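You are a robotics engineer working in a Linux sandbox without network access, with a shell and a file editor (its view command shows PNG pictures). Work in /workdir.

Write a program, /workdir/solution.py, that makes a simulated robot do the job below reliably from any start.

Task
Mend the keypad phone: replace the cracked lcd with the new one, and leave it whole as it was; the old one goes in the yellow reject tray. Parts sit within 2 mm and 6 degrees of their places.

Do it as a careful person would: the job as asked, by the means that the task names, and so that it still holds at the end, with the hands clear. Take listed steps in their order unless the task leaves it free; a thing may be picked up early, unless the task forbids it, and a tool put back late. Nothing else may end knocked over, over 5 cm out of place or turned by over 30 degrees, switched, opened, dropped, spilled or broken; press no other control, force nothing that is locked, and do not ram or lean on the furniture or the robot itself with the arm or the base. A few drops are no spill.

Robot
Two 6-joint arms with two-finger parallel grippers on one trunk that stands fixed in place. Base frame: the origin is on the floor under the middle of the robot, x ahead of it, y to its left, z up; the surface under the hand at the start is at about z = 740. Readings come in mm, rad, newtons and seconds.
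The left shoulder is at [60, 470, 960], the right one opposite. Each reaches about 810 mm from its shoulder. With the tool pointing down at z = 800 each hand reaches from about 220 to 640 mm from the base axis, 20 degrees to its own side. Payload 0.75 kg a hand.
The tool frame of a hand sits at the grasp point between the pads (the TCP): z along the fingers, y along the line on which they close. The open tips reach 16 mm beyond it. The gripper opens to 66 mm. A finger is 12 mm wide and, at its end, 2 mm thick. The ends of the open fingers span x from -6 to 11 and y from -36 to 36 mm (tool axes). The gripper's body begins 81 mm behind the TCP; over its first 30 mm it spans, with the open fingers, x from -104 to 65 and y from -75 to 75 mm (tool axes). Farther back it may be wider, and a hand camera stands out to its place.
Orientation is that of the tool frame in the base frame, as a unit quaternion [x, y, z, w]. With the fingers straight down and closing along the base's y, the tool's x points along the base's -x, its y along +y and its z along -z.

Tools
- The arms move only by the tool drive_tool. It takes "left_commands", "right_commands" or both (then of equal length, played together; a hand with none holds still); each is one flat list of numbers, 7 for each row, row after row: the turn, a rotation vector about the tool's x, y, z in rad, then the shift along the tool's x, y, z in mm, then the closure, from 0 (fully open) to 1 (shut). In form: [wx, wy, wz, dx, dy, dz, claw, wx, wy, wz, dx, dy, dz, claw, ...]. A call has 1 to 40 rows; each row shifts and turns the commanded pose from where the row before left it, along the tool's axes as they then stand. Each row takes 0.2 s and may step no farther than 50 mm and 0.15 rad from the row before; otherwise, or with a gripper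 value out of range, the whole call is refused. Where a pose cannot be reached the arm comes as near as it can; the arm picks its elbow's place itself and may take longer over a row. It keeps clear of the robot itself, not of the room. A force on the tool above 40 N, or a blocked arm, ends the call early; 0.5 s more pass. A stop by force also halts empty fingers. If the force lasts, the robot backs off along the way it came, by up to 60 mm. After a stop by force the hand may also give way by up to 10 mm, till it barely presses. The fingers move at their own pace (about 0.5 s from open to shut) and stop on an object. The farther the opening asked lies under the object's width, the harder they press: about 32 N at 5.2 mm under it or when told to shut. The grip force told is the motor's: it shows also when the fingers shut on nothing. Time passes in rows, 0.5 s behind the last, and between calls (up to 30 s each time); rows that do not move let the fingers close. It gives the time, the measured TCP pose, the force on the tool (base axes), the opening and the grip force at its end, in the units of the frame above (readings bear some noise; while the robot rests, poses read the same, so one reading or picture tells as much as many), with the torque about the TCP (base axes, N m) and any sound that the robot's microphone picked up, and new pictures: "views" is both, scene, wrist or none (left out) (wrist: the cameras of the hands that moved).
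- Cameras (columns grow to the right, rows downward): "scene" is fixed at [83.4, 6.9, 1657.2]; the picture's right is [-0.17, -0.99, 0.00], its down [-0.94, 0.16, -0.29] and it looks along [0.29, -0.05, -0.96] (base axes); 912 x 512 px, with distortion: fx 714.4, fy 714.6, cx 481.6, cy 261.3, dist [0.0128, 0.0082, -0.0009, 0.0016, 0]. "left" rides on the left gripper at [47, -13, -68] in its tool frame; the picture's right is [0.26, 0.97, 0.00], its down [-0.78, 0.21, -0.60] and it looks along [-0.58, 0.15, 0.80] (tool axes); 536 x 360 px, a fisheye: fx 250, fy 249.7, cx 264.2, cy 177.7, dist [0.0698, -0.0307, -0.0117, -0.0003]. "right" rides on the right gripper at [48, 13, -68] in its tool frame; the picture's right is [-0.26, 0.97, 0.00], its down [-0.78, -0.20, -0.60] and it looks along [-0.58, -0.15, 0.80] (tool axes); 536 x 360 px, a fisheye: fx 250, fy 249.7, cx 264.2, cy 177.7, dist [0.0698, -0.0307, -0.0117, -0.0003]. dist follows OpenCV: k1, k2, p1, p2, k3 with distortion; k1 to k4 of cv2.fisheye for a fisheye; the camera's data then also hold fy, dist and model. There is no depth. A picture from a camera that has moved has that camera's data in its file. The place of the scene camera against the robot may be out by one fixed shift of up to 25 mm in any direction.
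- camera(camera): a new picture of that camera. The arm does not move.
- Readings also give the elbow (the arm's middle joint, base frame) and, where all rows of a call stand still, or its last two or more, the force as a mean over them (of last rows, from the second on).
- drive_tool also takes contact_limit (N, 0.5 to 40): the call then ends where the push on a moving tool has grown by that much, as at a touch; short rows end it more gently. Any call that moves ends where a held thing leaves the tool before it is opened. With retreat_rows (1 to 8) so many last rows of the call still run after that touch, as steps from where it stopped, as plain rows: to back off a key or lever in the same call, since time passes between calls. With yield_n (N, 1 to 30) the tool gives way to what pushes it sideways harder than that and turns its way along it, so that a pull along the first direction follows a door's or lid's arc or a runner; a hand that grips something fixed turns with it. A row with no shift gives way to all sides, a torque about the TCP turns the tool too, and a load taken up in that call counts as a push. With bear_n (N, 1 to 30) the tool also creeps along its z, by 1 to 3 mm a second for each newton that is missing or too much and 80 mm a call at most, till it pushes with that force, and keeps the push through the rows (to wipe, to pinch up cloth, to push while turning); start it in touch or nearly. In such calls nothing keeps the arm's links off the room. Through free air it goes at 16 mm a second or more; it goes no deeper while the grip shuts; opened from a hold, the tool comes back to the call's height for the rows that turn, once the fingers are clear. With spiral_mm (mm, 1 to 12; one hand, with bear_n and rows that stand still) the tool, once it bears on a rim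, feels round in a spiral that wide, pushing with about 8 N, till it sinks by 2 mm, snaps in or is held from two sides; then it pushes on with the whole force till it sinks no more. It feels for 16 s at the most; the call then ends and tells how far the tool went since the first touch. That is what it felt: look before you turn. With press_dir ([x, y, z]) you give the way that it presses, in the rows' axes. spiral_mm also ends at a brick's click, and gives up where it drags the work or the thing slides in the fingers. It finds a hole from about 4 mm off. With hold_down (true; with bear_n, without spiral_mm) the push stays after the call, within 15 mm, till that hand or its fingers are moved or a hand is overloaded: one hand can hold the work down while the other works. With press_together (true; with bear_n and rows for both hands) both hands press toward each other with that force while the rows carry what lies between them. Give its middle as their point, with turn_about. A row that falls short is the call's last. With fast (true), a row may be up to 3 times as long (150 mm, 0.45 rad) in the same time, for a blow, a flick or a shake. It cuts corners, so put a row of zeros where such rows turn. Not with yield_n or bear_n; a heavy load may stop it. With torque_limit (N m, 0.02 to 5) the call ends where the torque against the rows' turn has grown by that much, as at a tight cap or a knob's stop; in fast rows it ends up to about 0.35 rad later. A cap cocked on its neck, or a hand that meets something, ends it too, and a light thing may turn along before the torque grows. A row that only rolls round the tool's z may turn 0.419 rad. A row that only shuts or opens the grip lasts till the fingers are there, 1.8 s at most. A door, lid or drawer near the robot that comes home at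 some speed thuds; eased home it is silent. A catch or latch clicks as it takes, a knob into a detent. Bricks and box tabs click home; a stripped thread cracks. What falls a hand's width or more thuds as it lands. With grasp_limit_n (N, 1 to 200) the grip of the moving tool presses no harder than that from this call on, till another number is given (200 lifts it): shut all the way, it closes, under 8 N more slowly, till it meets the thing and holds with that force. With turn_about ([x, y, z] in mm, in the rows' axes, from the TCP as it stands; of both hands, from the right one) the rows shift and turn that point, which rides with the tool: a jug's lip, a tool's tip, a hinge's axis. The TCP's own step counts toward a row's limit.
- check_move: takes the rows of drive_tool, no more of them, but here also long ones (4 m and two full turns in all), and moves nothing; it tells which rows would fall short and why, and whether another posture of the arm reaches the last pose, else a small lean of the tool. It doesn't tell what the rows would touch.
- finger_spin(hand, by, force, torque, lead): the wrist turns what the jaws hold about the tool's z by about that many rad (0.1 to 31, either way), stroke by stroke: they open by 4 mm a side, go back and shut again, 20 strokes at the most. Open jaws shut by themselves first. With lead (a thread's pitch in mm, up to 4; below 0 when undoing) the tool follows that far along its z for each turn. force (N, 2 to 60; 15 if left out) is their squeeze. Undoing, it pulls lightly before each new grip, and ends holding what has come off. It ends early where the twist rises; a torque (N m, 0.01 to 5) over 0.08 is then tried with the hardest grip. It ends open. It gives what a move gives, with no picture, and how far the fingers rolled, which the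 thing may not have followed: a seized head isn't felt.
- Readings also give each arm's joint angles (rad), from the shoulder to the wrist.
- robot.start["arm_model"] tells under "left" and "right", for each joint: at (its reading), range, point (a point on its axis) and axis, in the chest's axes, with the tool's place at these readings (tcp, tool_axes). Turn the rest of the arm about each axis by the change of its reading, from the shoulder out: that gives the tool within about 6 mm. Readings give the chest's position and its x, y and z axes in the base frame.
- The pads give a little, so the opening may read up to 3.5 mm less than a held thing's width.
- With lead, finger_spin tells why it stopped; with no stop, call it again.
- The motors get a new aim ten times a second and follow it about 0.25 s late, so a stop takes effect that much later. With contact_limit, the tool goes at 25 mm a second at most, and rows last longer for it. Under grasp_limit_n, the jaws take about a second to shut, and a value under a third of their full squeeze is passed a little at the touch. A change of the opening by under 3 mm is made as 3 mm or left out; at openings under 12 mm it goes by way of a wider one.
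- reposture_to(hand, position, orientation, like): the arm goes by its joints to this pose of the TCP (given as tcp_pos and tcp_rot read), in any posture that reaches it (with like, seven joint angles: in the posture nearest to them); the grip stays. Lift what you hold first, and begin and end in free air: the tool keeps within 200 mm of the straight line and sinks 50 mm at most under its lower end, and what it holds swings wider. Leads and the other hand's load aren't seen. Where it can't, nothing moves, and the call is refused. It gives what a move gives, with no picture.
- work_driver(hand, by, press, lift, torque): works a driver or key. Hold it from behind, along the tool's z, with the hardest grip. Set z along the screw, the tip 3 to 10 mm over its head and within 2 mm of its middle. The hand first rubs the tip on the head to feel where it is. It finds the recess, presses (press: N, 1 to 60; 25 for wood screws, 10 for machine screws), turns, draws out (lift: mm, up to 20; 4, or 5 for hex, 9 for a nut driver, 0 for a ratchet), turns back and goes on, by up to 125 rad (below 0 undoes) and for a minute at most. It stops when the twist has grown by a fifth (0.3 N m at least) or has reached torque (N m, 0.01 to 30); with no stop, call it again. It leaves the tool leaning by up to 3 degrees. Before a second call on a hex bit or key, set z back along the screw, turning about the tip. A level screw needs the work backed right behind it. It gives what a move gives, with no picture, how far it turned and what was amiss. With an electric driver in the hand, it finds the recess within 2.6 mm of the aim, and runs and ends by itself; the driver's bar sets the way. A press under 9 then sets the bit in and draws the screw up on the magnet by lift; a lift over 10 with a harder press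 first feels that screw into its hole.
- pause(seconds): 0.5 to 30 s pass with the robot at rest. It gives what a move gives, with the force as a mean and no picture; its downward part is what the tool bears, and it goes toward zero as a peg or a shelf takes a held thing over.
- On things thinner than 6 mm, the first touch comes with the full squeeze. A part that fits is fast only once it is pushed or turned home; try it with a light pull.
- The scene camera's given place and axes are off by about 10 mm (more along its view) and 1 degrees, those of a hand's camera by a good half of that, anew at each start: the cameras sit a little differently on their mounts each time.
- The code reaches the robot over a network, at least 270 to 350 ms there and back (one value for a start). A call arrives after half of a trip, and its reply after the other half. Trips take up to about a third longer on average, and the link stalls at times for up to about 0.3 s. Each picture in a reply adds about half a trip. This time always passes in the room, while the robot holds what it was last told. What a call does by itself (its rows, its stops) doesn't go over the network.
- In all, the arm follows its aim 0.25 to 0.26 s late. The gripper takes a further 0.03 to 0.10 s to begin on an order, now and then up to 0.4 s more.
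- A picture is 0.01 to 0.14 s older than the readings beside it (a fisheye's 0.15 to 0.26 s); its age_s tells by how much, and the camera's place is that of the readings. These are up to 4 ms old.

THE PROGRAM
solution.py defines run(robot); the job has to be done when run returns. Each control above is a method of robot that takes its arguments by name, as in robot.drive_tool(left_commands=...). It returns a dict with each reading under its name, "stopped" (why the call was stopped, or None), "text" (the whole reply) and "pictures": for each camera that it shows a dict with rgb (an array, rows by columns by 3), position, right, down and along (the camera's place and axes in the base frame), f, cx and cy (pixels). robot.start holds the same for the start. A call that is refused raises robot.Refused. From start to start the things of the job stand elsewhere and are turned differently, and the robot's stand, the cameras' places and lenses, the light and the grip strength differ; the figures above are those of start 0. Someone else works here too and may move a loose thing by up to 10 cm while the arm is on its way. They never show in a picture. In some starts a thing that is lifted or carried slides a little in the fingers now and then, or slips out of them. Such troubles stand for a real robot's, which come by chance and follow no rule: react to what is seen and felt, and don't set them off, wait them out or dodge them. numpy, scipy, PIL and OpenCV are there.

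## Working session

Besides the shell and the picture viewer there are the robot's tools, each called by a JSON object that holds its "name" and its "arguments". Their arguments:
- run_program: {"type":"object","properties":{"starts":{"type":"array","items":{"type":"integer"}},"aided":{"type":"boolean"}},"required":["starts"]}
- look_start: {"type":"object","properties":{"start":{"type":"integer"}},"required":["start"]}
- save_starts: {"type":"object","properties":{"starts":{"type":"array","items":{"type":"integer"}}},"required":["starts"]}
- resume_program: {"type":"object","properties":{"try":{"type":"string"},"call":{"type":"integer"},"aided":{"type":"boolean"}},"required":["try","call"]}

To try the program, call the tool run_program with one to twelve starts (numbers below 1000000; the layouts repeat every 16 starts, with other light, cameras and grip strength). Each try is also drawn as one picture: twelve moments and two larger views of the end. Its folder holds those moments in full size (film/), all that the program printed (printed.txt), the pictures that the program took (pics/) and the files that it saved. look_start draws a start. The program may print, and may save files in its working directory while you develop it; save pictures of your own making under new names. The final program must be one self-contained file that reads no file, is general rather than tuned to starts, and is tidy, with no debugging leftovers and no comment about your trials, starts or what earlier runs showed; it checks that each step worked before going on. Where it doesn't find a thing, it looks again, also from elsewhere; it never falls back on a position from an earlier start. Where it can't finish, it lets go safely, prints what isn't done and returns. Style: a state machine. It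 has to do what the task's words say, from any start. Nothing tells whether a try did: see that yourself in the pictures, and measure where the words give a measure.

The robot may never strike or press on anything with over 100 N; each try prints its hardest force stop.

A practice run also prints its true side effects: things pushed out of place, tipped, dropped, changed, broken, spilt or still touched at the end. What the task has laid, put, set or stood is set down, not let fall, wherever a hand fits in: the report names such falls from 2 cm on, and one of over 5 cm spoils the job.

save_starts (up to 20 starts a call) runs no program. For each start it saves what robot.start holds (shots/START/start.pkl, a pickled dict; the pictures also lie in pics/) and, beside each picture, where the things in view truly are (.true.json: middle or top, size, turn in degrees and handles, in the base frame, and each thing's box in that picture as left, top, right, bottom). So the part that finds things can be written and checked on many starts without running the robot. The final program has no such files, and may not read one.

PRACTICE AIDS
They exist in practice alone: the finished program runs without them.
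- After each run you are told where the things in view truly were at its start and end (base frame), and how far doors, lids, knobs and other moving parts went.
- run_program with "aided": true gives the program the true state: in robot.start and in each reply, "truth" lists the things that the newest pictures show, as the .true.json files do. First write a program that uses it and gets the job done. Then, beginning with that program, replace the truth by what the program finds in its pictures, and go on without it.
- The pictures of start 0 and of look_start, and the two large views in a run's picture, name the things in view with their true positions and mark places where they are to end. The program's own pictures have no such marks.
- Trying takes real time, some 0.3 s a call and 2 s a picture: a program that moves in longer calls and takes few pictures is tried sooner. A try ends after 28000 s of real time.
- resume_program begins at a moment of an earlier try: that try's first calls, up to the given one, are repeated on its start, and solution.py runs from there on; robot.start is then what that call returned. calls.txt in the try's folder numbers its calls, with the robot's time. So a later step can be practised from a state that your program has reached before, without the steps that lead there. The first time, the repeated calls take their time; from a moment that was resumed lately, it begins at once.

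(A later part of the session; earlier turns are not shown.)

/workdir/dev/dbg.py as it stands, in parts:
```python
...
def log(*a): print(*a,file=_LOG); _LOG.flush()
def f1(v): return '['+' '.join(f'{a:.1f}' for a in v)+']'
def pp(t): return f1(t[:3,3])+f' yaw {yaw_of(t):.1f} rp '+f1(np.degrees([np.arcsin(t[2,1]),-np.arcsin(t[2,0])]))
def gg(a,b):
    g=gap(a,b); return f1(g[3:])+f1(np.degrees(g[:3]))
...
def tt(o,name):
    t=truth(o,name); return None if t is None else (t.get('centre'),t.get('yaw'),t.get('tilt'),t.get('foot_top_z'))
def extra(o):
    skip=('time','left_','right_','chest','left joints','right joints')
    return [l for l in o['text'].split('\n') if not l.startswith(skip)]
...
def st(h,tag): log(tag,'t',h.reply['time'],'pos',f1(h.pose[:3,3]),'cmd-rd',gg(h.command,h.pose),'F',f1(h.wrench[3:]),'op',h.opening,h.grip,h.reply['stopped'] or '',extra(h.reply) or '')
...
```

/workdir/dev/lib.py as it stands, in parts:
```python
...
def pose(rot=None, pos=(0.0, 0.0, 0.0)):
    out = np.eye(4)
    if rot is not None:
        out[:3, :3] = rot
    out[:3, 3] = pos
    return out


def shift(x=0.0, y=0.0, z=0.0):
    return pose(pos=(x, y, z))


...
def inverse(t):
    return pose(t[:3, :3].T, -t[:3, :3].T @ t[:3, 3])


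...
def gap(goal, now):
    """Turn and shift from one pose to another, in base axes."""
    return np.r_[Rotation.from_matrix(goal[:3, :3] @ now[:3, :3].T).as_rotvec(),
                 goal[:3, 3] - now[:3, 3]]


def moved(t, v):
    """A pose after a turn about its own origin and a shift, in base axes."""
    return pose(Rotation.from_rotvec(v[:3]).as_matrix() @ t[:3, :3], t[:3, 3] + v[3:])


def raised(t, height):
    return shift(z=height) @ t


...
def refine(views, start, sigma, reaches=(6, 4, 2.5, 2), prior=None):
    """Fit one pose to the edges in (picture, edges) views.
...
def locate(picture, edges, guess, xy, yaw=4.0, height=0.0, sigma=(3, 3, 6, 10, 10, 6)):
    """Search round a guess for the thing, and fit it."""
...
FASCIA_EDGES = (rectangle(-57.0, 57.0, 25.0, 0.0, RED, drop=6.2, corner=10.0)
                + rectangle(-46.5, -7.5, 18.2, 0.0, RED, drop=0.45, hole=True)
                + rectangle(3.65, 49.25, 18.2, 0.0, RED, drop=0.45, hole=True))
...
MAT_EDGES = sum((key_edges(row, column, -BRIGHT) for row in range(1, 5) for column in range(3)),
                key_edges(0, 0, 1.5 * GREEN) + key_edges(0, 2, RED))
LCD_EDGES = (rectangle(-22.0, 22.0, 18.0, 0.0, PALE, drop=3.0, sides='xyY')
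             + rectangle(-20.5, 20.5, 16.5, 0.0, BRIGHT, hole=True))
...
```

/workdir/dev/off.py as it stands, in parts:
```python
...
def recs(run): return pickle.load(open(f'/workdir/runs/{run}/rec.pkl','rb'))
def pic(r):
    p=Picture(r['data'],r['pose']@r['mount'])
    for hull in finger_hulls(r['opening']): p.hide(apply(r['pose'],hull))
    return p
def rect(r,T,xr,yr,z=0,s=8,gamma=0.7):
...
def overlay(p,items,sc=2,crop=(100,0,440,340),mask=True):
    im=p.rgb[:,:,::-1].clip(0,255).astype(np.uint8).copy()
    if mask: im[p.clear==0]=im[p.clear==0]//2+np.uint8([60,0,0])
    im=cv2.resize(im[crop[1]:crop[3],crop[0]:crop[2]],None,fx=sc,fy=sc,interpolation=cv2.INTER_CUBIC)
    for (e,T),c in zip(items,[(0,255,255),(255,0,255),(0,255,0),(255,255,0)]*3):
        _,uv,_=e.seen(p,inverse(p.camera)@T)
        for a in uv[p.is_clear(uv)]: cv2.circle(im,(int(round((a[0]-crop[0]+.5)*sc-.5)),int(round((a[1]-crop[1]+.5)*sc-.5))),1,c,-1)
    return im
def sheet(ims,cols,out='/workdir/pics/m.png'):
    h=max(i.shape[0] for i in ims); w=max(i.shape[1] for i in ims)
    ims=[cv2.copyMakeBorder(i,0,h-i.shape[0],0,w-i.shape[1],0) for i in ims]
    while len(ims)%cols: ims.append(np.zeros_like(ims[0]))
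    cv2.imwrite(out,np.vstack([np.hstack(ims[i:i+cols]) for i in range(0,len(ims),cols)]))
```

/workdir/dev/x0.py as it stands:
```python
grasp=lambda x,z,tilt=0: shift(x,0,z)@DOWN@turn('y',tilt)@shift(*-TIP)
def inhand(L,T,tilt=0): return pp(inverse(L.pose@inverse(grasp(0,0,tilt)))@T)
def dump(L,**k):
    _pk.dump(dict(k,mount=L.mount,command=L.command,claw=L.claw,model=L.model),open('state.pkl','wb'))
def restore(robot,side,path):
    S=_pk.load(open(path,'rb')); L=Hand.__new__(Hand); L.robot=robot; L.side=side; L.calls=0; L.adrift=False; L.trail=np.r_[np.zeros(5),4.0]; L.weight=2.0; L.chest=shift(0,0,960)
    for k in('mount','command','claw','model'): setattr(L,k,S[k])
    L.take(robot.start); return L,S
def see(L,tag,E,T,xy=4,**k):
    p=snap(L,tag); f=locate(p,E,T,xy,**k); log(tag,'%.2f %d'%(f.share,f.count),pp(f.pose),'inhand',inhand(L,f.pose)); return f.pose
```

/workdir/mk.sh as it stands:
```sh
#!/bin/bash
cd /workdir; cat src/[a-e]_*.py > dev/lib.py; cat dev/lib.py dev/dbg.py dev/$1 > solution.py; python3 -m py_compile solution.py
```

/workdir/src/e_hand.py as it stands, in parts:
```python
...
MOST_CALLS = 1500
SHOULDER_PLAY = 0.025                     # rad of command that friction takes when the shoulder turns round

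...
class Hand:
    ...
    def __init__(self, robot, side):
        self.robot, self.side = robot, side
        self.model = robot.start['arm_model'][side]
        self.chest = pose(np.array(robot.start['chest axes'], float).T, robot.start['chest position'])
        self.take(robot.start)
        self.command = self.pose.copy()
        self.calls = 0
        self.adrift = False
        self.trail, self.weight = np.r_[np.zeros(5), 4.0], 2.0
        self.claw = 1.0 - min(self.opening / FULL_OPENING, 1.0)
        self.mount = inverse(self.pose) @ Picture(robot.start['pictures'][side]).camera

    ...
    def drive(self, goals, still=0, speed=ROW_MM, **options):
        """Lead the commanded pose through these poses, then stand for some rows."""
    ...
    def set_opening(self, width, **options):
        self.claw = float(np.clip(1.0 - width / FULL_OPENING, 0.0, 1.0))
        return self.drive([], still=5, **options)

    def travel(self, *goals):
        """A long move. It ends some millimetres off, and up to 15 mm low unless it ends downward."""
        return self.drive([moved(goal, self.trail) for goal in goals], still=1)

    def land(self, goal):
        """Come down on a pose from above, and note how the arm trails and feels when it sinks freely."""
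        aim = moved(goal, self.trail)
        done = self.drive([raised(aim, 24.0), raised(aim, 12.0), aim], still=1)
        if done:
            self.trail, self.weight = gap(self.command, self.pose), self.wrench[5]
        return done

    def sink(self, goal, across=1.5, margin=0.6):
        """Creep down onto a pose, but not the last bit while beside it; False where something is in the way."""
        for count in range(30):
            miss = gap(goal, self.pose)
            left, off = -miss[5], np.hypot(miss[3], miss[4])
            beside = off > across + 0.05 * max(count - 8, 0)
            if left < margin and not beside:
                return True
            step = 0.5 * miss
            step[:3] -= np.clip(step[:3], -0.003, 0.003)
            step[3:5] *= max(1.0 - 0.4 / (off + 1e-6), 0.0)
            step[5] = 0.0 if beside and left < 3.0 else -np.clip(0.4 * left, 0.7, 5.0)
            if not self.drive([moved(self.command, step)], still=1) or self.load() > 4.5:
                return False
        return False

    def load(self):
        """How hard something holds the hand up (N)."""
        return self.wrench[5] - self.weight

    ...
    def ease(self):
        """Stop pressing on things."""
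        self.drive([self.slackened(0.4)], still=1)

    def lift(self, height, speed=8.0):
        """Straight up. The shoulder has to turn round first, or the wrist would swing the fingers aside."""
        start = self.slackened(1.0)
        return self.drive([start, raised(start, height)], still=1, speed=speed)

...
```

```bash
cd /workdir; cat runs/025_start9/log.txt
```

```text
0 first [0.4 -1.1 -21.6] True 6 [0.2 -0.8 0.1][-0.1 0.1 -0.0] trail [-0.5 -1.3 1.5] w 2.2 Fz [2.2 2.4 3.5 2.3 2.8 2.2]
      [0.8 0.3 9.8] [0.4 0.5 5.0] [0.1 0.4 2.7] [0.0 0.8 1.4] [0.1 0.7 0.8] [-0.2 0.8 -0.1]
      ease [0.2 -0.3 -0.8][-0.2 -0.2 -0.2] lift3 [-0.1 -0.2 -1.3][-0.3 -0.2 -0.5] +10 [-1.5 1.8 6.5][0.1 0.1 -0.5]
1 first [0.5 0.7 -21.1] True 11 [0.3 -1.3 2.3][-0.5 -0.3 0.2] trail [1.2 -0.9 0.7] w 3.4 Fz [3.4 2.9 2.3 2.6 2.2 2.0 1.7 0.8 1.2 1.3 2.0]
      [-1.2 0.2 8.7] [-0.7 -0.1 5.0] [-0.8 0.0 2.8] [-1.3 0.6 1.0] [-1.4 0.9 -0.7] [-1.3 0.9 -0.8] [-1.3 0.9 -0.8] [-1.4 1.5 -2.4] [-1.2 1.3 -2.3] [-0.5 1.6 -2.3] [-0.3 1.3 -2.3]
      ease [0.7 -0.1 -0.1][-0.0 -0.2 -0.0] lift3 [0.9 -0.2 1.7][-0.1 -0.2 -0.0] +10 [-0.7 1.9 10.7][0.2 -0.2 0.1]
2 first [0.3 -0.1 -18.8] True 6 [-0.1 -0.2 0.1][0.1 0.2 0.1] trail [1.0 -0.7 2.5] w 2.8 Fz [2.8 2.5 2.7 2.6 2.4 2.7]
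      [0.5 -0.3 8.3] [0.4 -0.3 4.4] [0.5 -0.4 3.0] [0.5 -0.2 1.5] [0.3 -0.1 1.2] [0.1 0.2 -0.1]
      ease [-0.2 0.4 -0.2][0.2 0.2 0.3] lift3 [-1.5 1.3 0.4][0.4 0.6 0.6] +10 [-3.2 2.5 9.6][0.5 0.8 0.5]
3 first [-1.0 -0.5 -22.2] True 11 [1.1 0.0 3.5][-0.4 -0.4 -0.1] trail [-0.7 -2.0 1.4] w 2.9 Fz [2.9 2.7 3.2 2.5 2.1 2.7 2.4 2.4 1.0 1.7 1.2]
      [0.8 0.9 7.8] [0.5 0.5 5.1] [-0.1 1.1 3.4] [-0.4 1.5 1.2] [-0.7 1.2 1.0] [-0.8 1.3 0.8] [-1.3 1.1 -1.5] [-1.5 0.9 -1.6] [-1.7 0.6 -2.9] [-1.6 0.4 -2.9] [-1.1 -0.0 -3.5]
      ease [-0.2 -0.4 0.0][0.0 0.0 0.0] lift3 [-1.1 -0.9 3.4][-0.3 -0.2 0.1] +10 [-3.6 0.5 11.5][-0.1 0.2 -0.1]
4 first [1.6 0.3 -17.0] True 6 [0.3 0.2 -0.4][0.0 -0.0 -0.0] trail [1.9 -0.8 3.8] w 1.9 Fz [1.9 2.5 2.2 2.5 2.5 2.6]
      [-1.0 -0.9 9.5] [-1.0 -0.6 5.0] [-0.9 -0.9 3.3] [-1.0 -0.6 1.5] [-0.2 -0.4 0.8] [-0.3 -0.2 0.4]
      ease [0.4 0.6 -0.2][0.2 -0.1 0.0] lift3 [0.0 1.5 -0.1][0.5 -0.0 0.0] +10 [-1.7 3.8 4.3][1.2 0.5 0.0]
5 first [-1.8 -0.5 -23.4] True 5 [-0.3 0.2 -0.4][-0.0 -0.0 -0.2] trail [-1.9 -1.6 -0.6] w 2.9 Fz [2.9 2.0 1.6 2.7 2.0]
      [2.0 0.2 9.9] [1.1 -0.4 5.8] [0.3 -0.2 3.2] [0.4 -0.3 1.6] [0.3 -0.2 0.4]
      ease [-0.1 0.0 -0.2][-0.1 -0.1 0.1] lift3 [-0.9 -0.6 2.1][-0.4 -0.1 0.1] +10 [-3.1 1.2 9.9][-0.1 0.4 -0.0]
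6 first [2.4 0.6 -19.2] True 6 [-0.6 0.1 -0.3][-0.2 0.2 -0.3] trail [0.7 -0.7 0.2] w 3.2 Fz [3.2 2.2 1.2 1.8 3.4 2.0]
      [-0.2 -0.2 9.0] [0.2 -0.8 5.2] [0.8 -0.1 3.0] [0.9 0.2 1.7] [1.0 -0.0 0.7] [0.6 -0.1 0.3]
      ease [0.0 0.3 -0.1][0.1 0.1 0.0] lift3 [1.1 0.8 1.9][0.2 -0.4 0.2] +10 [-0.8 2.6 11.1][0.5 -0.2 0.3]
7 first [-1.3 -0.5 -19.3] True 6 [0.4 -0.4 0.2][-0.1 0.1 0.1] trail [-1.3 -1.8 0.9] w 3.3 Fz [3.3 2.9 2.4 2.6 3.5 3.3]
      [0.7 0.6 8.9] [0.9 0.3 5.1] [-0.0 0.2 3.2] [0.1 0.2 1.6] [-0.2 0.4 1.3] [-0.4 0.4 -0.2]
      ease [-0.6 0.5 -0.3][0.2 0.1 -0.0] lift3 [-1.5 0.4 1.4][0.0 0.3 0.1] +10 [-3.6 2.1 10.0][0.3 0.6 -0.1]
8 first [1.8 -0.2 -18.4] True 6 [0.6 0.3 -0.2][0.0 -0.0 0.2] trail [1.3 -1.6 2.8] w 2.9 Fz [2.9 2.7 3.2 2.6 2.3 2.4]
      [-0.7 -0.3 8.6] [-0.6 -0.6 5.1] [-0.5 -0.5 4.0] [-0.6 -0.4 2.7] [-0.6 -0.5 1.4] [-0.6 -0.3 0.2]
      ease [-0.1 1.1 -0.6][0.3 -0.0 0.0] lift3 [-0.7 2.9 -0.4][0.8 0.3 0.0] +10 [-1.8 5.0 7.3][1.1 0.5 0.0]
9 first [-2.0 -1.1 -21.4] True 5 [0.7 -0.1 0.3][-0.3 -0.1 -0.2] trail [-0.5 -2.6 1.6] w 2.7 Fz [2.7 2.6 3.0 2.6 2.1]
      [-0.2 -0.1 8.7] [-0.1 0.0 5.7] [-0.4 0.0 2.5] [-0.4 -0.2 1.3] [-0.7 0.1 -0.3]
      ease [0.2 -0.5 -0.1][-0.2 -0.1 0.0] lift3 [0.0 -1.2 1.8][-0.4 -0.3 -0.5] +10 [-2.0 0.1 10.2][-0.3 0.1 -0.3]
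10 first [0.6 2.2 -21.3] True 5 [1.0 -0.9 -0.0][0.1 -0.1 -0.4] trail [0.3 -0.6 -0.9] w 3.8 Fz [3.8 2.5 2.8 2.2 3.8]
      [-0.2 0.2 10.1] [-0.6 0.6 5.5] [-0.3 0.4 2.3] [-0.6 0.7 0.7] [-1.0 0.9 0.0]
      ease [-0.1 0.1 -0.1][0.0 0.0 0.0] lift3 [-0.3 0.4 0.8][0.1 -0.1 0.1] +10 [-2.2 2.3 10.3][0.3 0.2 0.1]
11 first [0.1 -1.8 -18.0] True 5 [0.8 -0.5 0.1][0.3 -0.2 0.3] trail [0.7 -2.2 1.5] w 2.4 Fz [2.4 2.8 3.1 2.6 2.2]
      [-0.4 -0.1 8.5] [-0.4 -0.1 6.0] [-0.2 -0.2 2.2] [-0.6 0.2 1.4] [-0.8 0.5 -0.1]
      ease [0.0 0.0 -0.5][-0.0 -0.0 -0.2] lift3 [-1.3 0.4 0.0][0.1 0.2 -0.9] +10 [-3.1 1.4 8.4][0.3 0.5 -0.9]
12 first [-0.4 1.0 -19.5] True 6 [0.7 -0.8 0.7][-0.0 -0.2 -0.2] trail [1.3 -0.2 1.9] w 3.0 Fz [3.0 2.3 2.8 2.2 2.5 2.8]
      [-0.9 -1.0 9.0] [-0.8 -0.3 5.2] [-1.0 -0.2 3.1] [-0.7 -0.1 1.3] [-0.9 0.1 1.0] [-0.7 0.8 -0.7]
      ease [-0.5 1.1 -1.5][0.1 0.1 -0.0] lift3 [-1.1 1.7 -0.7][0.1 0.1 0.2] +10 [-2.6 3.3 8.4][0.3 0.3 0.2]
13 first [-0.8 -1.3 -19.2] True 6 [0.6 -0.5 0.8][-0.1 -0.1 -0.0] trail [-1.4 -2.1 0.6] w 2.6 Fz [2.6 3.5 2.0 2.3 2.5 2.4]
      [1.8 0.7 11.1] [0.4 0.9 6.2] [0.5 0.7 3.4] [0.0 0.7 1.1] [-0.3 0.4 0.8] [-0.6 0.5 -0.8]
      ease [-0.5 -0.3 -0.1][0.0 0.0 0.0] lift3 [-1.9 1.3 -0.3][0.3 0.3 -0.2] +10 [-3.1 1.6 8.0][0.5 0.3 -0.2]
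```

```bash
cd /workdir; python3 - <<'E'
s=open('src/e_hand.py').read()
a=s.index("    def sink(self"); b=s.index("    def load(self")
new='''    def sink(self, goal, margin=0.6):
        """Creep down to a pose's height, steering toward it; False where something is in the way."""
        for _ in range(20):
            miss = gap(goal, self.pose)
            left, off = -miss[5], np.hypot(miss[3], miss[4])
            if left < margin:
                return True
            step = 0.6 * miss
            step[:3] -= np.clip(step[:3], -0.003, 0.003)
            step[3:5] *= max(1.0 - 0.3 / (off + 1e-6), 0.0)
            step[5] = -np.clip(0.4 * left, 0.7, 5.0)
            if not self.drive([moved(self.command, step)], still=1) or self.load() > 4.0:
                return False
        return False

'''
s=s[:a]+new+s[b:]
s=s.replace("SHOULDER_PLAY = 0.025","SHOULDER_PLAY = 0.030").replace("self.trail, self.weight = np.r_[np.zeros(5), 4.0], 2.0","self.trail, self.weight = np.zeros(6), 2.5")
open('src/e_hand.py','w').write(s)
E
cat > dev/e20b.py <<'E'
def seat(L,name,E,C,H,top=20,n=30,want=2.5):
    T=C@inverse(H)
    L.travel(raised(T,40)); L.land(raised(T,15))
    H=inverse(L.pose)@see(L,'carried',E,L.pose@H); T=C@inverse(H)
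    L.land(raised(T,12)); log(L.sink(raised(T,2.5)),L.weight)
    for i in range(n):
        miss=gap(T,L.pose); fz=L.load(); lat=np.hypot(*miss[3:5])
        log('    ',pp(inverse(C)@L.pose@H),'want',want,'lead',gg(L.command,L.pose),'F',f1(L.wrench[3:]),extra(L.reply) or '')
        if 'snap' in L.reply['text'] or fz>top: break
        if fz>want-1.5 and (lat<0.45 or miss[5]>-0.7): want+=2.5
        step=np.zeros(6)
        step[3:5]=miss[3:5]*min(1.2,1.2/lat); step[2]=0.7*miss[2]; step[:2]=0.3*miss[:2]
        step[5]=np.clip((fz-want)*0.35,-1.0,0.6)
        L.drive([moved(L.command,step)],still=1)
    X=see(L,'pressed',E,L.pose@H); log('  seen in seat',pp(inverse(C)@X),tt(L.reply,name),f1(L.wrench[3:]))
    P=L.pose; L.ease(); L.set_opening(L.opening+12); log('eased',gg(L.pose,P)); L.lift(15); log('lifted',gg(L.pose,P))
    X=see(L,'left',E,C); log('  seen in seat',pp(inverse(C)@X),tt(L.reply,name))
    L.travel(raised(L.pose,35))
def pick(L,name,E,P,depth,spread):
    g=grasp(0,-depth)
    L.travel(raised(P@g,60)); L.set_opening(spread); P=see(L,'high',E,P,8)
    L.land(raised(P@g,20)); P=see(L,'low',E,P)
    L.land(raised(P@g,10)); log(L.sink(P@g)); log('at',gg(P@g,L.pose))
    L.set_opening(0); st(L,'shut'); P=see(L,'held',E,P); H=inverse(L.pose)@P; G=L.pose
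    L.lift(15); st(L,'up'); log(gg(L.pose,G)); H=inverse(L.pose)@see(L,'up',E,L.pose@H); L.travel(raised(L.pose,45))
    return H
def run(robot):
    L,S=restore(robot,'left','/workdir/runs/017_start9/state.pkl'); W,H,G,M,MP=S['W'],S['H'],S['G'],S['M'],S['MP']; C=G@H
    seat(L,'cracked lcd',LCD_EDGES,C,H)
    H=pick(L,'key mat',MAT_EDGES,MP,2.4,48)
    seat(L,'key mat',MAT_EDGES,M,H,top=10,want=1.5)
    H=pick(L,'fascia',FASCIA_EDGES,shift(-95,0,-27)@W,4.2,60)
    seat(L,'fascia',FASCIA_EDGES,W,H,top=25)
E
cat dev/x0.py dev/e20b.py > dev/e20.py; ./mk.sh e20.py
```

```text
(no output)
```

{"name": "resume_program", "arguments": {"try": "017_start9", "call": 138, "aided": true}}

```text
start 9: the program ran to its end; ended at 405 s after 140 calls; force stops 0; side effects: none; picture: runs/026_start9/film.png
truly, at the start (base frame, mm): key mat middle [376.0, 53.0, 772.0], turned -90.0 degrees; keypad phone body middle [376.0, 80.0, 764.0], turned -90.0 degrees; new lcd middle [323.0, 258.0, 754.0], turned -74.0 degrees; fascia middle [376.0, 80.0, 770.0], turned -90.0 degrees; cracked lcd middle [376.0, 100.0, 770.0], turned -90.0 degrees; yellow reject tray top [342.0, -118.0, 744.0], turned -74.0 degrees; reject tray middle [342.0, -118.0, 751.0], turned -74.0 degrees; spares board middle [321.0, 265.0, 746.0], turned -74.0 degrees; keypad leaflet middle [676.0, -8.0, 873.0], turned -96.0 degrees; black test plug middle [395.0, -420.0, 745.0], turned -90.0 degrees
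truly, at the end (base frame, mm): key mat middle [376.0, 53.0, 773.0], turned -90.0 degrees; keypad phone body middle [376.0, 80.0, 764.0], turned -90.0 degrees; new lcd middle [323.0, 258.0, 754.0], turned -74.0 degrees; fascia middle [376.0, 80.0, 772.0], turned -90.0 degrees; cracked lcd middle [379.0, 96.0, 771.0], turned -91.0 degrees; yellow reject tray top [342.0, -118.0, 744.0], turned -74.0 degrees; spares board middle [321.0, 265.0, 746.0], turned -74.0 degrees; reject tray middle [342.0, -118.0, 751.0], turned -74.0 degrees; black test plug middle [395.0, -420.0, 745.0], turned -90.0 degrees; keypad leaflet middle [676.0, -8.0, 873.0], turned -96.0 degrees; black test lead middle [268.0, -470.0, 742.0]; black test plug middle [395.0, -520.0, 745.0], turned -90.0 degrees; supply switch middle [536.0, -503.0, 817.0], slid to 0.0 (shut 0.0, open 14.0)
truly, parts that move: supply switch slides from 0 (shut) to 14 (open) mm: 0 at the start, 0 to 0 on the way, 0 at the end
```

```bash
cd /workdir; cut -c1-180 runs/026_start9/log.txt
```

```text
carried 0.87 72 [371.6 111.5 791.1] yaw -91.1 rp [3.3 7.6] inhand [-0.8 -2.2 8.8] yaw 1.5 rp [3.4 5.6]
False 1.7
     [-0.3 -1.3 7.8] yaw 0.1 rp [-0.1 0.3] want 2.5 lead [4.6 -1.0 0.9][-0.7 -0.5 0.2] F [-3.0 3.8 8.7] 
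     [0.4 -0.2 7.4] yaw 0.2 rp [0.0 -0.0] want 2.5 lead [4.8 -0.5 1.9][-0.5 -0.4 0.1] F [-1.9 0.4 6.5] 
     [0.3 -0.1 7.4] yaw 0.2 rp [0.0 -0.0] want 2.5 lead [5.0 0.0 2.5][-0.5 -0.4 -0.1] F [-3.4 2.4 7.0] 
     [0.3 -0.1 7.3] yaw 0.1 rp [0.0 -0.0] want 2.5 lead [5.3 0.6 3.2][-0.5 -0.4 -0.1] F [0.3 -1.6 5.5] 
     [0.4 -0.1 7.3] yaw 0.0 rp [-0.0 -0.1] want 2.5 lead [5.6 1.2 3.7][-0.4 -0.5 -0.1] F [-2.6 1.3 6.4] 
     [0.4 -0.2 7.2] yaw -0.1 rp [-0.0 -0.1] want 2.5 lead [6.0 1.8 4.4][-0.3 -0.5 0.1] F [-2.1 -1.0 5.0] 
     [0.2 -0.2 7.2] yaw -0.1 rp [0.0 -0.0] want 2.5 lead [6.4 2.3 4.7][-0.4 -0.4 0.2] F [-2.9 0.8 4.7] 
     [0.2 -0.1 7.2] yaw -0.3 rp [0.1 -0.0] want 2.5 lead [6.6 2.8 4.8][-0.4 -0.4 0.4] F [-2.2 0.4 4.9] 
     [0.2 -0.1 7.2] yaw -0.3 rp [0.1 -0.0] want 5.0 lead [6.9 3.2 4.2][-0.3 -0.4 0.6] F [1.3 -2.7 5.7] 
     [0.2 -0.1 6.9] yaw -0.3 rp [0.1 -0.1] want 7.5 lead [7.2 3.7 3.4][-0.3 -0.3 0.8] F [0.7 -4.5 7.0] 
     [0.3 0.1 6.9] yaw 0.0 rp [-0.1 -0.4] want 7.5 lead [7.3 4.1 2.6][0.0 -0.5 0.7] F [-3.3 -1.3 5.3] 
     [0.2 0.1 6.9] yaw 0.0 rp [-0.1 -0.4] want 7.5 lead [7.3 4.5 1.6][0.1 -0.5 0.7] F [-0.5 -2.3 7.1] 
     [0.2 0.2 6.8] yaw 0.0 rp [-0.0 -0.3] want 7.5 lead [7.2 4.9 1.0][0.1 -0.5 0.7] F [0.0 -2.5 6.5] 
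     [0.1 0.4 6.8] yaw 0.0 rp [-0.0 -0.3] want 7.5 lead [6.9 5.1 0.1][0.2 -0.5 0.7] F [-1.7 -2.5 8.1] 
     [0.1 0.5 6.6] yaw 0.0 rp [0.0 -0.4] want 10.0 lead [6.5 5.3 -0.7][0.4 -0.5 0.7] F [-1.8 -1.0 8.0] 
     [0.0 0.4 6.3] yaw -0.1 rp [0.3 -0.1] want 10.0 lead [6.2 5.5 -1.4][0.3 -0.2 0.8] F [-1.1 -2.5 7.6] 
     [-0.3 0.4 6.3] yaw -0.1 rp [0.3 -0.1] want 10.0 lead [5.8 5.5 -2.4][0.3 -0.1 0.9] F [-1.0 -2.1 7.9] 
     [0.2 0.7 5.0] yaw 0.0 rp [0.4 -0.1] want 10.0 lead [5.2 5.7 -2.1][0.3 0.1 0.8] F [-0.5 -1.8 10.7] 
     [0.2 0.7 4.9] yaw 0.0 rp [0.4 -0.1] want 10.0 lead [4.5 6.1 -2.4][0.4 0.3 0.8] F [0.9 -3.1 12.7] 
     [0.2 0.7 4.9] yaw 0.0 rp [0.4 -0.2] want 10.0 lead [3.8 6.4 -2.0][0.5 0.3 0.8] F [-1.7 -0.1 9.4] 
     [0.2 0.7 4.9] yaw 0.0 rp [0.4 -0.2] want 10.0 lead [3.1 6.8 -2.8][0.6 0.4 0.7] F [-1.2 -0.8 9.9] 
     [0.1 0.7 4.9] yaw 0.0 rp [0.4 -0.2] want 10.0 lead [2.4 7.0 -3.5][0.6 0.5 0.7] F [2.3 -5.2 12.4] 
     [0.1 0.6 4.8] yaw 0.0 rp [0.4 -0.2] want 10.0 lead [1.9 7.2 -3.1][0.7 0.6 0.7] F [-1.0 -1.5 9.9] 
     [-0.0 0.6 4.9] yaw -0.1 rp [0.4 -0.2] want 10.0 lead [1.3 7.4 -3.9][0.8 0.7 0.8] F [2.1 -4.8 9.6] 
     [-0.1 0.6 4.8] yaw -0.1 rp [0.4 -0.2] want 10.0 lead [0.7 7.4 -4.5][0.8 0.8 0.9] F [5.0 -6.0 10.4] 
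     [-0.2 0.6 4.9] yaw -0.1 rp [0.3 -0.3] want 10.0 lead [0.1 7.3 -5.1][1.0 0.9 1.0] F [-0.2 -2.1 9.6] 
     [-0.2 0.6 4.9] yaw 0.0 rp [0.3 -0.3] want 10.0 lead [-0.4 7.1 -5.8][1.1 1.0 0.9] F [1.4 -1.4 11.7] 
     [-0.3 0.6 4.9] yaw 0.0 rp [0.3 -0.3] want 10.0 lead [-1.0 6.9 -5.8][1.1 1.0 0.9] F [0.1 -1.0 11.9] 
     [-0.3 0.5 4.8] yaw 0.0 rp [0.1 -0.3] want 10.0 lead [-1.6 6.6 -5.6][1.2 0.9 0.9] F [2.4 -3.3 12.4] 
     [-0.3 0.5 4.8] yaw 0.0 rp [0.1 -0.3] want 10.0 lead [-2.1 6.4 -5.4][1.3 1.0 0.8] F [3.1 -3.4 12.5] 
pressed 0.87 71 [376.5 108.6 779.0] yaw -91.6 rp [1.3 7.0] inhand [-1.2 -2.6 10.6] yaw 2.1 rp [4.0 11.5]
  seen in seat [-1.6 -0.0 8.3] yaw 0.6 rp [0.5 5.8] ([378.0, 97.0, 772.0], -91.0, 2, [769.0, 775.0]) [-0.5 -0.4 8.9]
eased [2.3 0.7 -0.3][-0.3 -0.2 -0.3]
lifted [3.5 1.9 12.9][-0.5 -0.3 -0.5]
left 0.85 111 [378.7 105.0 771.7] yaw -93.6 rp [0.8 1.2] inhand [2.4 -3.0 -10.2] yaw 0.3 rp [3.0 6.2]
  seen in seat [2.1 2.2 1.0] yaw -1.4 rp [0.0 -0.1] ([378.0, 97.0, 771.0], -91.0, 0, [769.0, 774.0])
high 0.87 171 [462.0 53.9 744.4] yaw -92.4 rp [0.4 0.8] inhand [1.4 0.5 -50.2] yaw -0.3 rp [0.4 0.5]
low 0.95 186 [461.7 53.5 744.1] yaw -92.3 rp [0.9 0.0] inhand [2.2 -2.0 -15.1] yaw -0.3 rp [0.5 -0.6]
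True
at [0.5 -0.6 -0.4][-0.3 -0.2 0.2]
shut t 285.0 pos [461.5 49.8 757.5] cmd-rd [3.1 -5.4 8.8][-0.9 -0.9 -0.1] F [-0.3 -0.5 3.5] op 33.8 33.2  
held 0.99 169 [461.8 52.5 744.9] yaw -92.3 rp [0.6 -0.0] inhand [0.8 0.1 3.4] yaw 0.1 rp [0.1 -0.1]
up t 288.4 pos [459.6 51.1 768.2] cmd-rd [8.0 -9.5 29.6][-2.5 -2.3 0.0] F [0.3 0.1 -3.8] op 33.8 32.2  
[-1.9 1.4 10.7][0.5 0.5 -0.3]
up 0.99 169 [460.1 53.8 756.2] yaw -92.6 rp [0.2 0.4] inhand [0.8 0.1 3.4] yaw 0.1 rp [0.1 -0.1]
carried 0.96 165 [376.8 50.8 791.1] yaw -93.1 rp [0.7 0.1] inhand [0.8 0.1 3.4] yaw 0.2 rp [0.1 0.0]
True 2.3
     [-1.2 -1.4 3.0] yaw 0.1 rp [-0.1 0.4] want 1.5 lead [3.8 -2.2 4.5][-0.6 -0.7 0.2] F [-1.4 2.1 2.3] 
     [-1.5 -1.5 1.2] yaw 0.1 rp [-0.2 0.5] want 1.5 lead [4.7 -3.3 5.8][-0.8 -0.8 0.1] F [-4.7 5.8 2.6] 
     [-1.4 -1.3 1.2] yaw 0.1 rp [-0.2 0.5] want 1.5 lead [5.4 -4.1 5.4][-1.0 -0.9 0.0] F [-4.5 7.2 2.7] 
     [-0.4 -0.2 1.0] yaw 0.3 rp [-0.1 0.4] want 1.5 lead [5.1 -3.9 5.2][-1.1 -0.9 -0.2] F [-6.7 8.4 3.9] 
     [0.2 -0.1 0.4] yaw 0.0 rp [-0.1 0.1] want 4.0 lead [5.3 -3.7 4.9][-0.9 -0.8 -0.1] F [-1.3 1.0 9.6] 
     [0.2 -0.1 0.4] yaw 0.0 rp [-0.1 0.1] want 6.5 lead [5.5 -3.5 5.2][-1.0 -0.8 -0.1] F [-2.5 2.8 7.4] 
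     [0.2 -0.1 0.3] yaw 0.0 rp [-0.1 0.1] want 9.0 lead [5.6 -3.2 4.3][-1.0 -0.8 -0.1] F [-3.2 4.0 8.7] 
     [0.2 -0.1 0.3] yaw 0.0 rp [-0.1 0.1] want 9.0 lead [5.7 -2.9 3.3][-1.0 -0.9 -0.1] F [-3.5 1.6 9.5] 
     [0.3 -0.1 0.2] yaw -0.1 rp [-0.1 0.1] want 9.0 lead [5.8 -2.6 2.8][-1.0 -1.0 -0.1] F [-1.6 3.0 9.4] 
     [0.3 -0.1 0.2] yaw -0.1 rp [-0.1 0.1] want 9.0 lead [5.8 -2.2 2.2][-1.0 -1.0 -0.0] F [-2.6 3.2 11.2] 
     [0.3 -0.1 0.2] yaw -0.1 rp [-0.1 0.1] want 11.5 lead [5.9 -1.8 1.2][-1.0 -1.1 0.0] F [-3.5 3.4 12.3] 
     [0.3 0.1 0.1] yaw 0.0 rp [0.1 -0.0] want 11.5 lead [5.8 -1.4 0.8][-1.0 -0.9 -0.0] F [-2.4 0.0 15.2] 
pressed 0.94 159 [377.3 52.9 772.9] yaw -92.5 rp [0.7 1.8] inhand [0.9 0.0 3.4] yaw 0.1 rp [-0.2 1.4]
  seen in seat [0.6 0.1 0.4] yaw -0.1 rp [-0.0 1.3] ([376.0, 53.0, 772.0], -90.0, 2, [768.0, 776.0]) [-3.0 1.2 14.7]
eased [-0.3 0.2 0.0][-0.0 -0.0 0.1]
lifted [0.0 0.6 12.6][-0.2 -0.2 -0.0]
left 0.94 184 [377.6 52.8 773.1] yaw -92.4 rp [0.6 1.7] inhand [1.7 0.1 -9.2] yaw 0.2 rp [-0.4 1.5]
  seen in seat [0.7 0.4 0.6] yaw 0.0 rp [-0.1 1.3] ([376.0, 53.0, 773.0], -90.0, 2, [768.0, 777.0])
high 0.99 278 [282.5 79.2 745.1] yaw -92.2 rp [1.1 0.9] inhand [8.7 -0.8 -45.3] yaw -0.1 rp [0.4 -1.1]
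low 1.00 274 [282.4 79.0 744.9] yaw -92.2 rp [1.0 0.7] inhand [2.6 -3.2 -16.8] yaw -0.3 rp [-0.3 -0.1]
True
at [1.9 -1.7 -0.4][-0.6 -0.0 0.0]
shut t 339.1 pos [279.9 76.2 756.9] cmd-rd [3.5 -4.6 4.8][-0.8 -0.4 -0.0] F [-1.0 1.6 2.4] op 48.8 32.4  
held 1.00 249 [280.1 77.8 745.2] yaw -92.2 rp [1.1 0.6] inhand [2.2 -0.0 4.3] yaw 0.0 rp [0.3 -0.6]
up t 342.3 pos [278.6 77.1 769.6] cmd-rd [4.6 -9.0 17.5][-2.1 -1.2 -0.3] F [0.0 -1.3 -4.4] op 48.8 32.7  
[-1.3 0.9 12.7][0.3 0.3 0.3]
up 1.00 249 [278.8 78.6 758.2] yaw -92.0 rp [0.8 0.9] inhand [2.2 -0.0 4.2] yaw 0.0 rp [0.3 -0.5]
carried 0.98 245 [375.8 80.0 785.1] yaw -92.0 rp [0.6 1.0] inhand [2.2 -0.0 4.2] yaw 0.0 rp [0.4 -0.5]
True 2.6
     [-0.6 -0.8 3.1] yaw -0.2 rp [-0.1 0.2] want 2.5 lead [3.0 -2.5 3.5][-0.5 -0.7 -0.1] F [-0.2 1.0 1.8] 
     [-0.0 -0.9 2.7] yaw -0.3 rp [-0.1 0.2] want 2.5 lead [4.1 -2.6 2.9][-0.6 -0.7 0.1] F [-4.2 5.5 3.4] 
     [0.5 -0.2 1.6] yaw -0.2 rp [0.1 0.0] want 2.5 lead [4.5 -2.1 3.4][-0.5 -0.6 0.2] F [-2.3 2.4 5.5] 
     [0.5 -0.2 1.4] yaw -0.2 rp [0.1 0.0] want 2.5 lead [4.8 -1.5 3.7][-0.5 -0.5 0.4] F [-2.1 1.9 5.0] 
     [0.5 -0.2 1.2] yaw -0.2 rp [0.1 0.0] want 2.5 lead [5.1 -0.9 3.9][-0.5 -0.5 0.5] F [0.8 -2.7 5.2] 
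     [0.6 -0.2 1.0] yaw -0.2 rp [0.1 0.0] want 2.5 lead [5.4 -0.2 4.1][-0.5 -0.5 0.7] F [1.0 -0.6 5.0] 
     [0.5 -0.2 0.9] yaw -0.2 rp [0.1 0.0] want 2.5 lead [5.7 0.4 4.2][-0.5 -0.5 0.8] F [-0.4 0.6 5.5] 
     [0.5 -0.2 0.9] yaw 0.0 rp [0.1 0.0] want 2.5 lead [6.0 1.0 4.3][-0.5 -0.4 0.7] F [-0.4 -1.0 5.7] 
     [0.5 -0.1 0.9] yaw 0.2 rp [0.1 0.0] want 2.5 lead [6.3 1.6 4.5][-0.5 -0.4 0.5] F [-3.0 1.8 4.5] 
     [0.4 -0.1 0.9] yaw 0.2 rp [0.1 0.0] want 2.5 lead [6.4 2.1 4.3][-0.5 -0.4 0.4] F [0.1 -1.9 5.9] 
     [0.3 -0.1 0.9] yaw -0.0 rp [-0.1 0.0] want 5.0 lead [6.6 2.5 3.7][-0.5 -0.5 0.5] F [0.0 -4.0 6.2] 
     [0.3 -0.0 0.8] yaw -0.0 rp [-0.1 0.0] want 7.5 lead [6.7 2.8 2.8][-0.5 -0.5 0.5] F [0.3 -3.1 7.9] 
     [0.4 0.1 0.8] yaw -0.0 rp [0.1 -0.1] want 7.5 lead [6.7 3.3 2.0][-0.3 -0.4 0.6] F [0.7 -3.9 10.2] 
     [0.4 0.1 0.8] yaw -0.0 rp [0.1 -0.1] want 10.0 lead [6.6 3.8 1.2][-0.3 -0.4 0.6] F [0.5 -4.4 10.4] 
     [0.4 0.0 0.8] yaw -0.0 rp [0.2 -0.4] want 10.0 lead [6.7 4.1 0.4][0.0 -0.3 0.6] F [2.5 -5.1 10.1] 
     [0.4 0.0 0.8] yaw -0.0 rp [0.2 -0.4] want 10.0 lead [6.7 4.5 -0.4][0.1 -0.2 0.7] F [0.8 -4.4 11.4] 
     [0.4 0.0 0.8] yaw -0.0 rp [0.3 -0.5] want 12.5 lead [6.8 4.9 -1.4][0.3 -0.1 0.7] F [-1.1 -3.0 11.8] 
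     [0.2 -0.1 0.8] yaw -0.0 rp [0.0 -0.2] want 12.5 lead [7.0 5.1 -2.4][0.2 -0.3 0.7] F [-6.1 4.8 9.4] 
     [0.2 -0.0 0.8] yaw -0.0 rp [0.0 -0.2] want 12.5 lead [7.1 5.4 -3.4][0.3 -0.3 0.8] F [-5.8 3.7 11.0] 
     [0.3 -0.0 0.7] yaw -0.0 rp [0.0 -0.2] want 12.5 lead [7.1 5.7 -4.3][0.4 -0.3 0.8] F [-2.9 1.8 13.0] 
     [0.3 0.1 0.7] yaw -0.0 rp [0.0 -0.2] want 12.5 lead [7.1 6.1 -5.1][0.4 -0.3 0.8] F [-5.3 1.4 14.2] 
     [0.5 0.1 0.7] yaw -0.0 rp [0.1 -0.3] want 15.0 lead [7.0 6.5 -6.1][0.6 -0.2 0.9] F [-4.6 2.0 15.5] 
     [0.4 0.2 0.7] yaw -0.0 rp [0.1 -0.3] want 15.0 lead [6.9 7.0 -6.8][0.7 -0.1 0.9] F [-6.6 3.5 16.1] 
     [0.4 0.2 0.7] yaw -0.0 rp [0.1 -0.3] want 17.5 lead [6.7 7.5 -7.8][0.8 -0.1 0.9] F [-5.2 3.8 16.5] 
     [0.5 0.3 0.6] yaw -0.0 rp [0.1 -0.3] want 17.5 lead [6.4 8.1 -8.7][0.9 -0.1 0.9] F [-4.9 0.6 20.5] 
     [0.6 0.2 0.6] yaw -0.0 rp [0.1 -0.3] want 20.0 lead [6.2 8.7 -9.5][1.0 -0.1 1.0] F [-3.7 1.6 18.7] 
     [0.6 0.2 0.6] yaw 0.1 rp [0.1 -0.3] want 20.0 lead [6.1 9.3 -10.5][1.1 -0.0 0.8] F [-3.6 1.5 20.4] 
     [0.5 0.3 0.6] yaw 0.3 rp [0.1 -0.3] want 20.0 lead [5.8 9.9 -11.2][1.2 -0.0 0.6] F [-2.2 -1.2 21.6] 
     [0.6 0.3 0.5] yaw 0.3 rp [0.2 -0.4] want 22.5 lead [5.5 10.5 -12.1][1.3 0.1 0.4] F [-1.9 -1.2 21.4] 
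     [0.6 0.3 0.5] yaw 0.1 rp [0.4 -0.3] want 22.5 lead [5.3 11.1 -13.1][1.4 0.4 0.4] F [-4.7 1.8 20.7] 
pressed 1.00 249 [377.5 80.3 773.0] yaw -92.4 rp [1.0 0.7] inhand [2.2 -0.0 4.7] yaw -0.0 rp [-0.2 -0.4]
  seen in seat [0.3 0.4 0.8] yaw -0.1 rp [-0.1 -0.2] ([377.0, 80.0, 771.0], -90.0, 0, [768.0, 775.0]) [-5.4 3.0 22.6]
eased [0.1 0.4 0.7][0.3 -0.2 -0.2]
lifted [0.3 0.9 15.0][0.2 -0.4 -0.4]
left 0.99 273 [377.0 80.3 773.8] yaw -92.7 rp [0.9 0.8] inhand [3.5 -1.2 -9.8] yaw 0.1 rp [-0.7 -0.5]
  seen in seat [0.4 -0.1 1.7] yaw -0.4 rp [-0.2 -0.0] ([376.0, 80.0, 772.0], -90.0, 0, [768.0, 775.0])
```

```bash
cd /workdir/dev; cat > t20.py <<'E'
from off import *
R=recs('026_start9'); R7=recs('017_start9')
S=pickle.load(open('/workdir/runs/017_start9/state.pkl','rb'))
r=R[0]; p=pic(r); T=r['pose']@S['H']
f=locate(p,LCD_EDGES,T,4); g=refine([(p,LCD_EDGES)],T,np.array([3,3,6,10,10,6.]))
print(f.share,f.count,g.share,g.count,pp(inverse(T)@f.pose),pp(inverse(T)@g.pose))
h=[x for x in R7 if x['tag']=='lcd hover'][0]
ims=[overlay(p,[],4,(150,20,390,230),False),overlay(p,[(LCD_EDGES,f.pose),(LCD_EDGES,g.pose)],4,(150,20,390,230)),rect(h,S['C'],(-35,55),(-35,35),0,10),rect(r,T,(-35,55),(-35,35),0,10)]
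sheet(ims,2)
E
python3 t20.py
```

```text
0.8023255813953488 69 0.8023255813953488 69 [0.1 0.0 0.4] yaw -0.1 rp [-0.3 0.0] [0.1 0.0 0.4] yaw -0.1 rp [-0.3 0.0]
```

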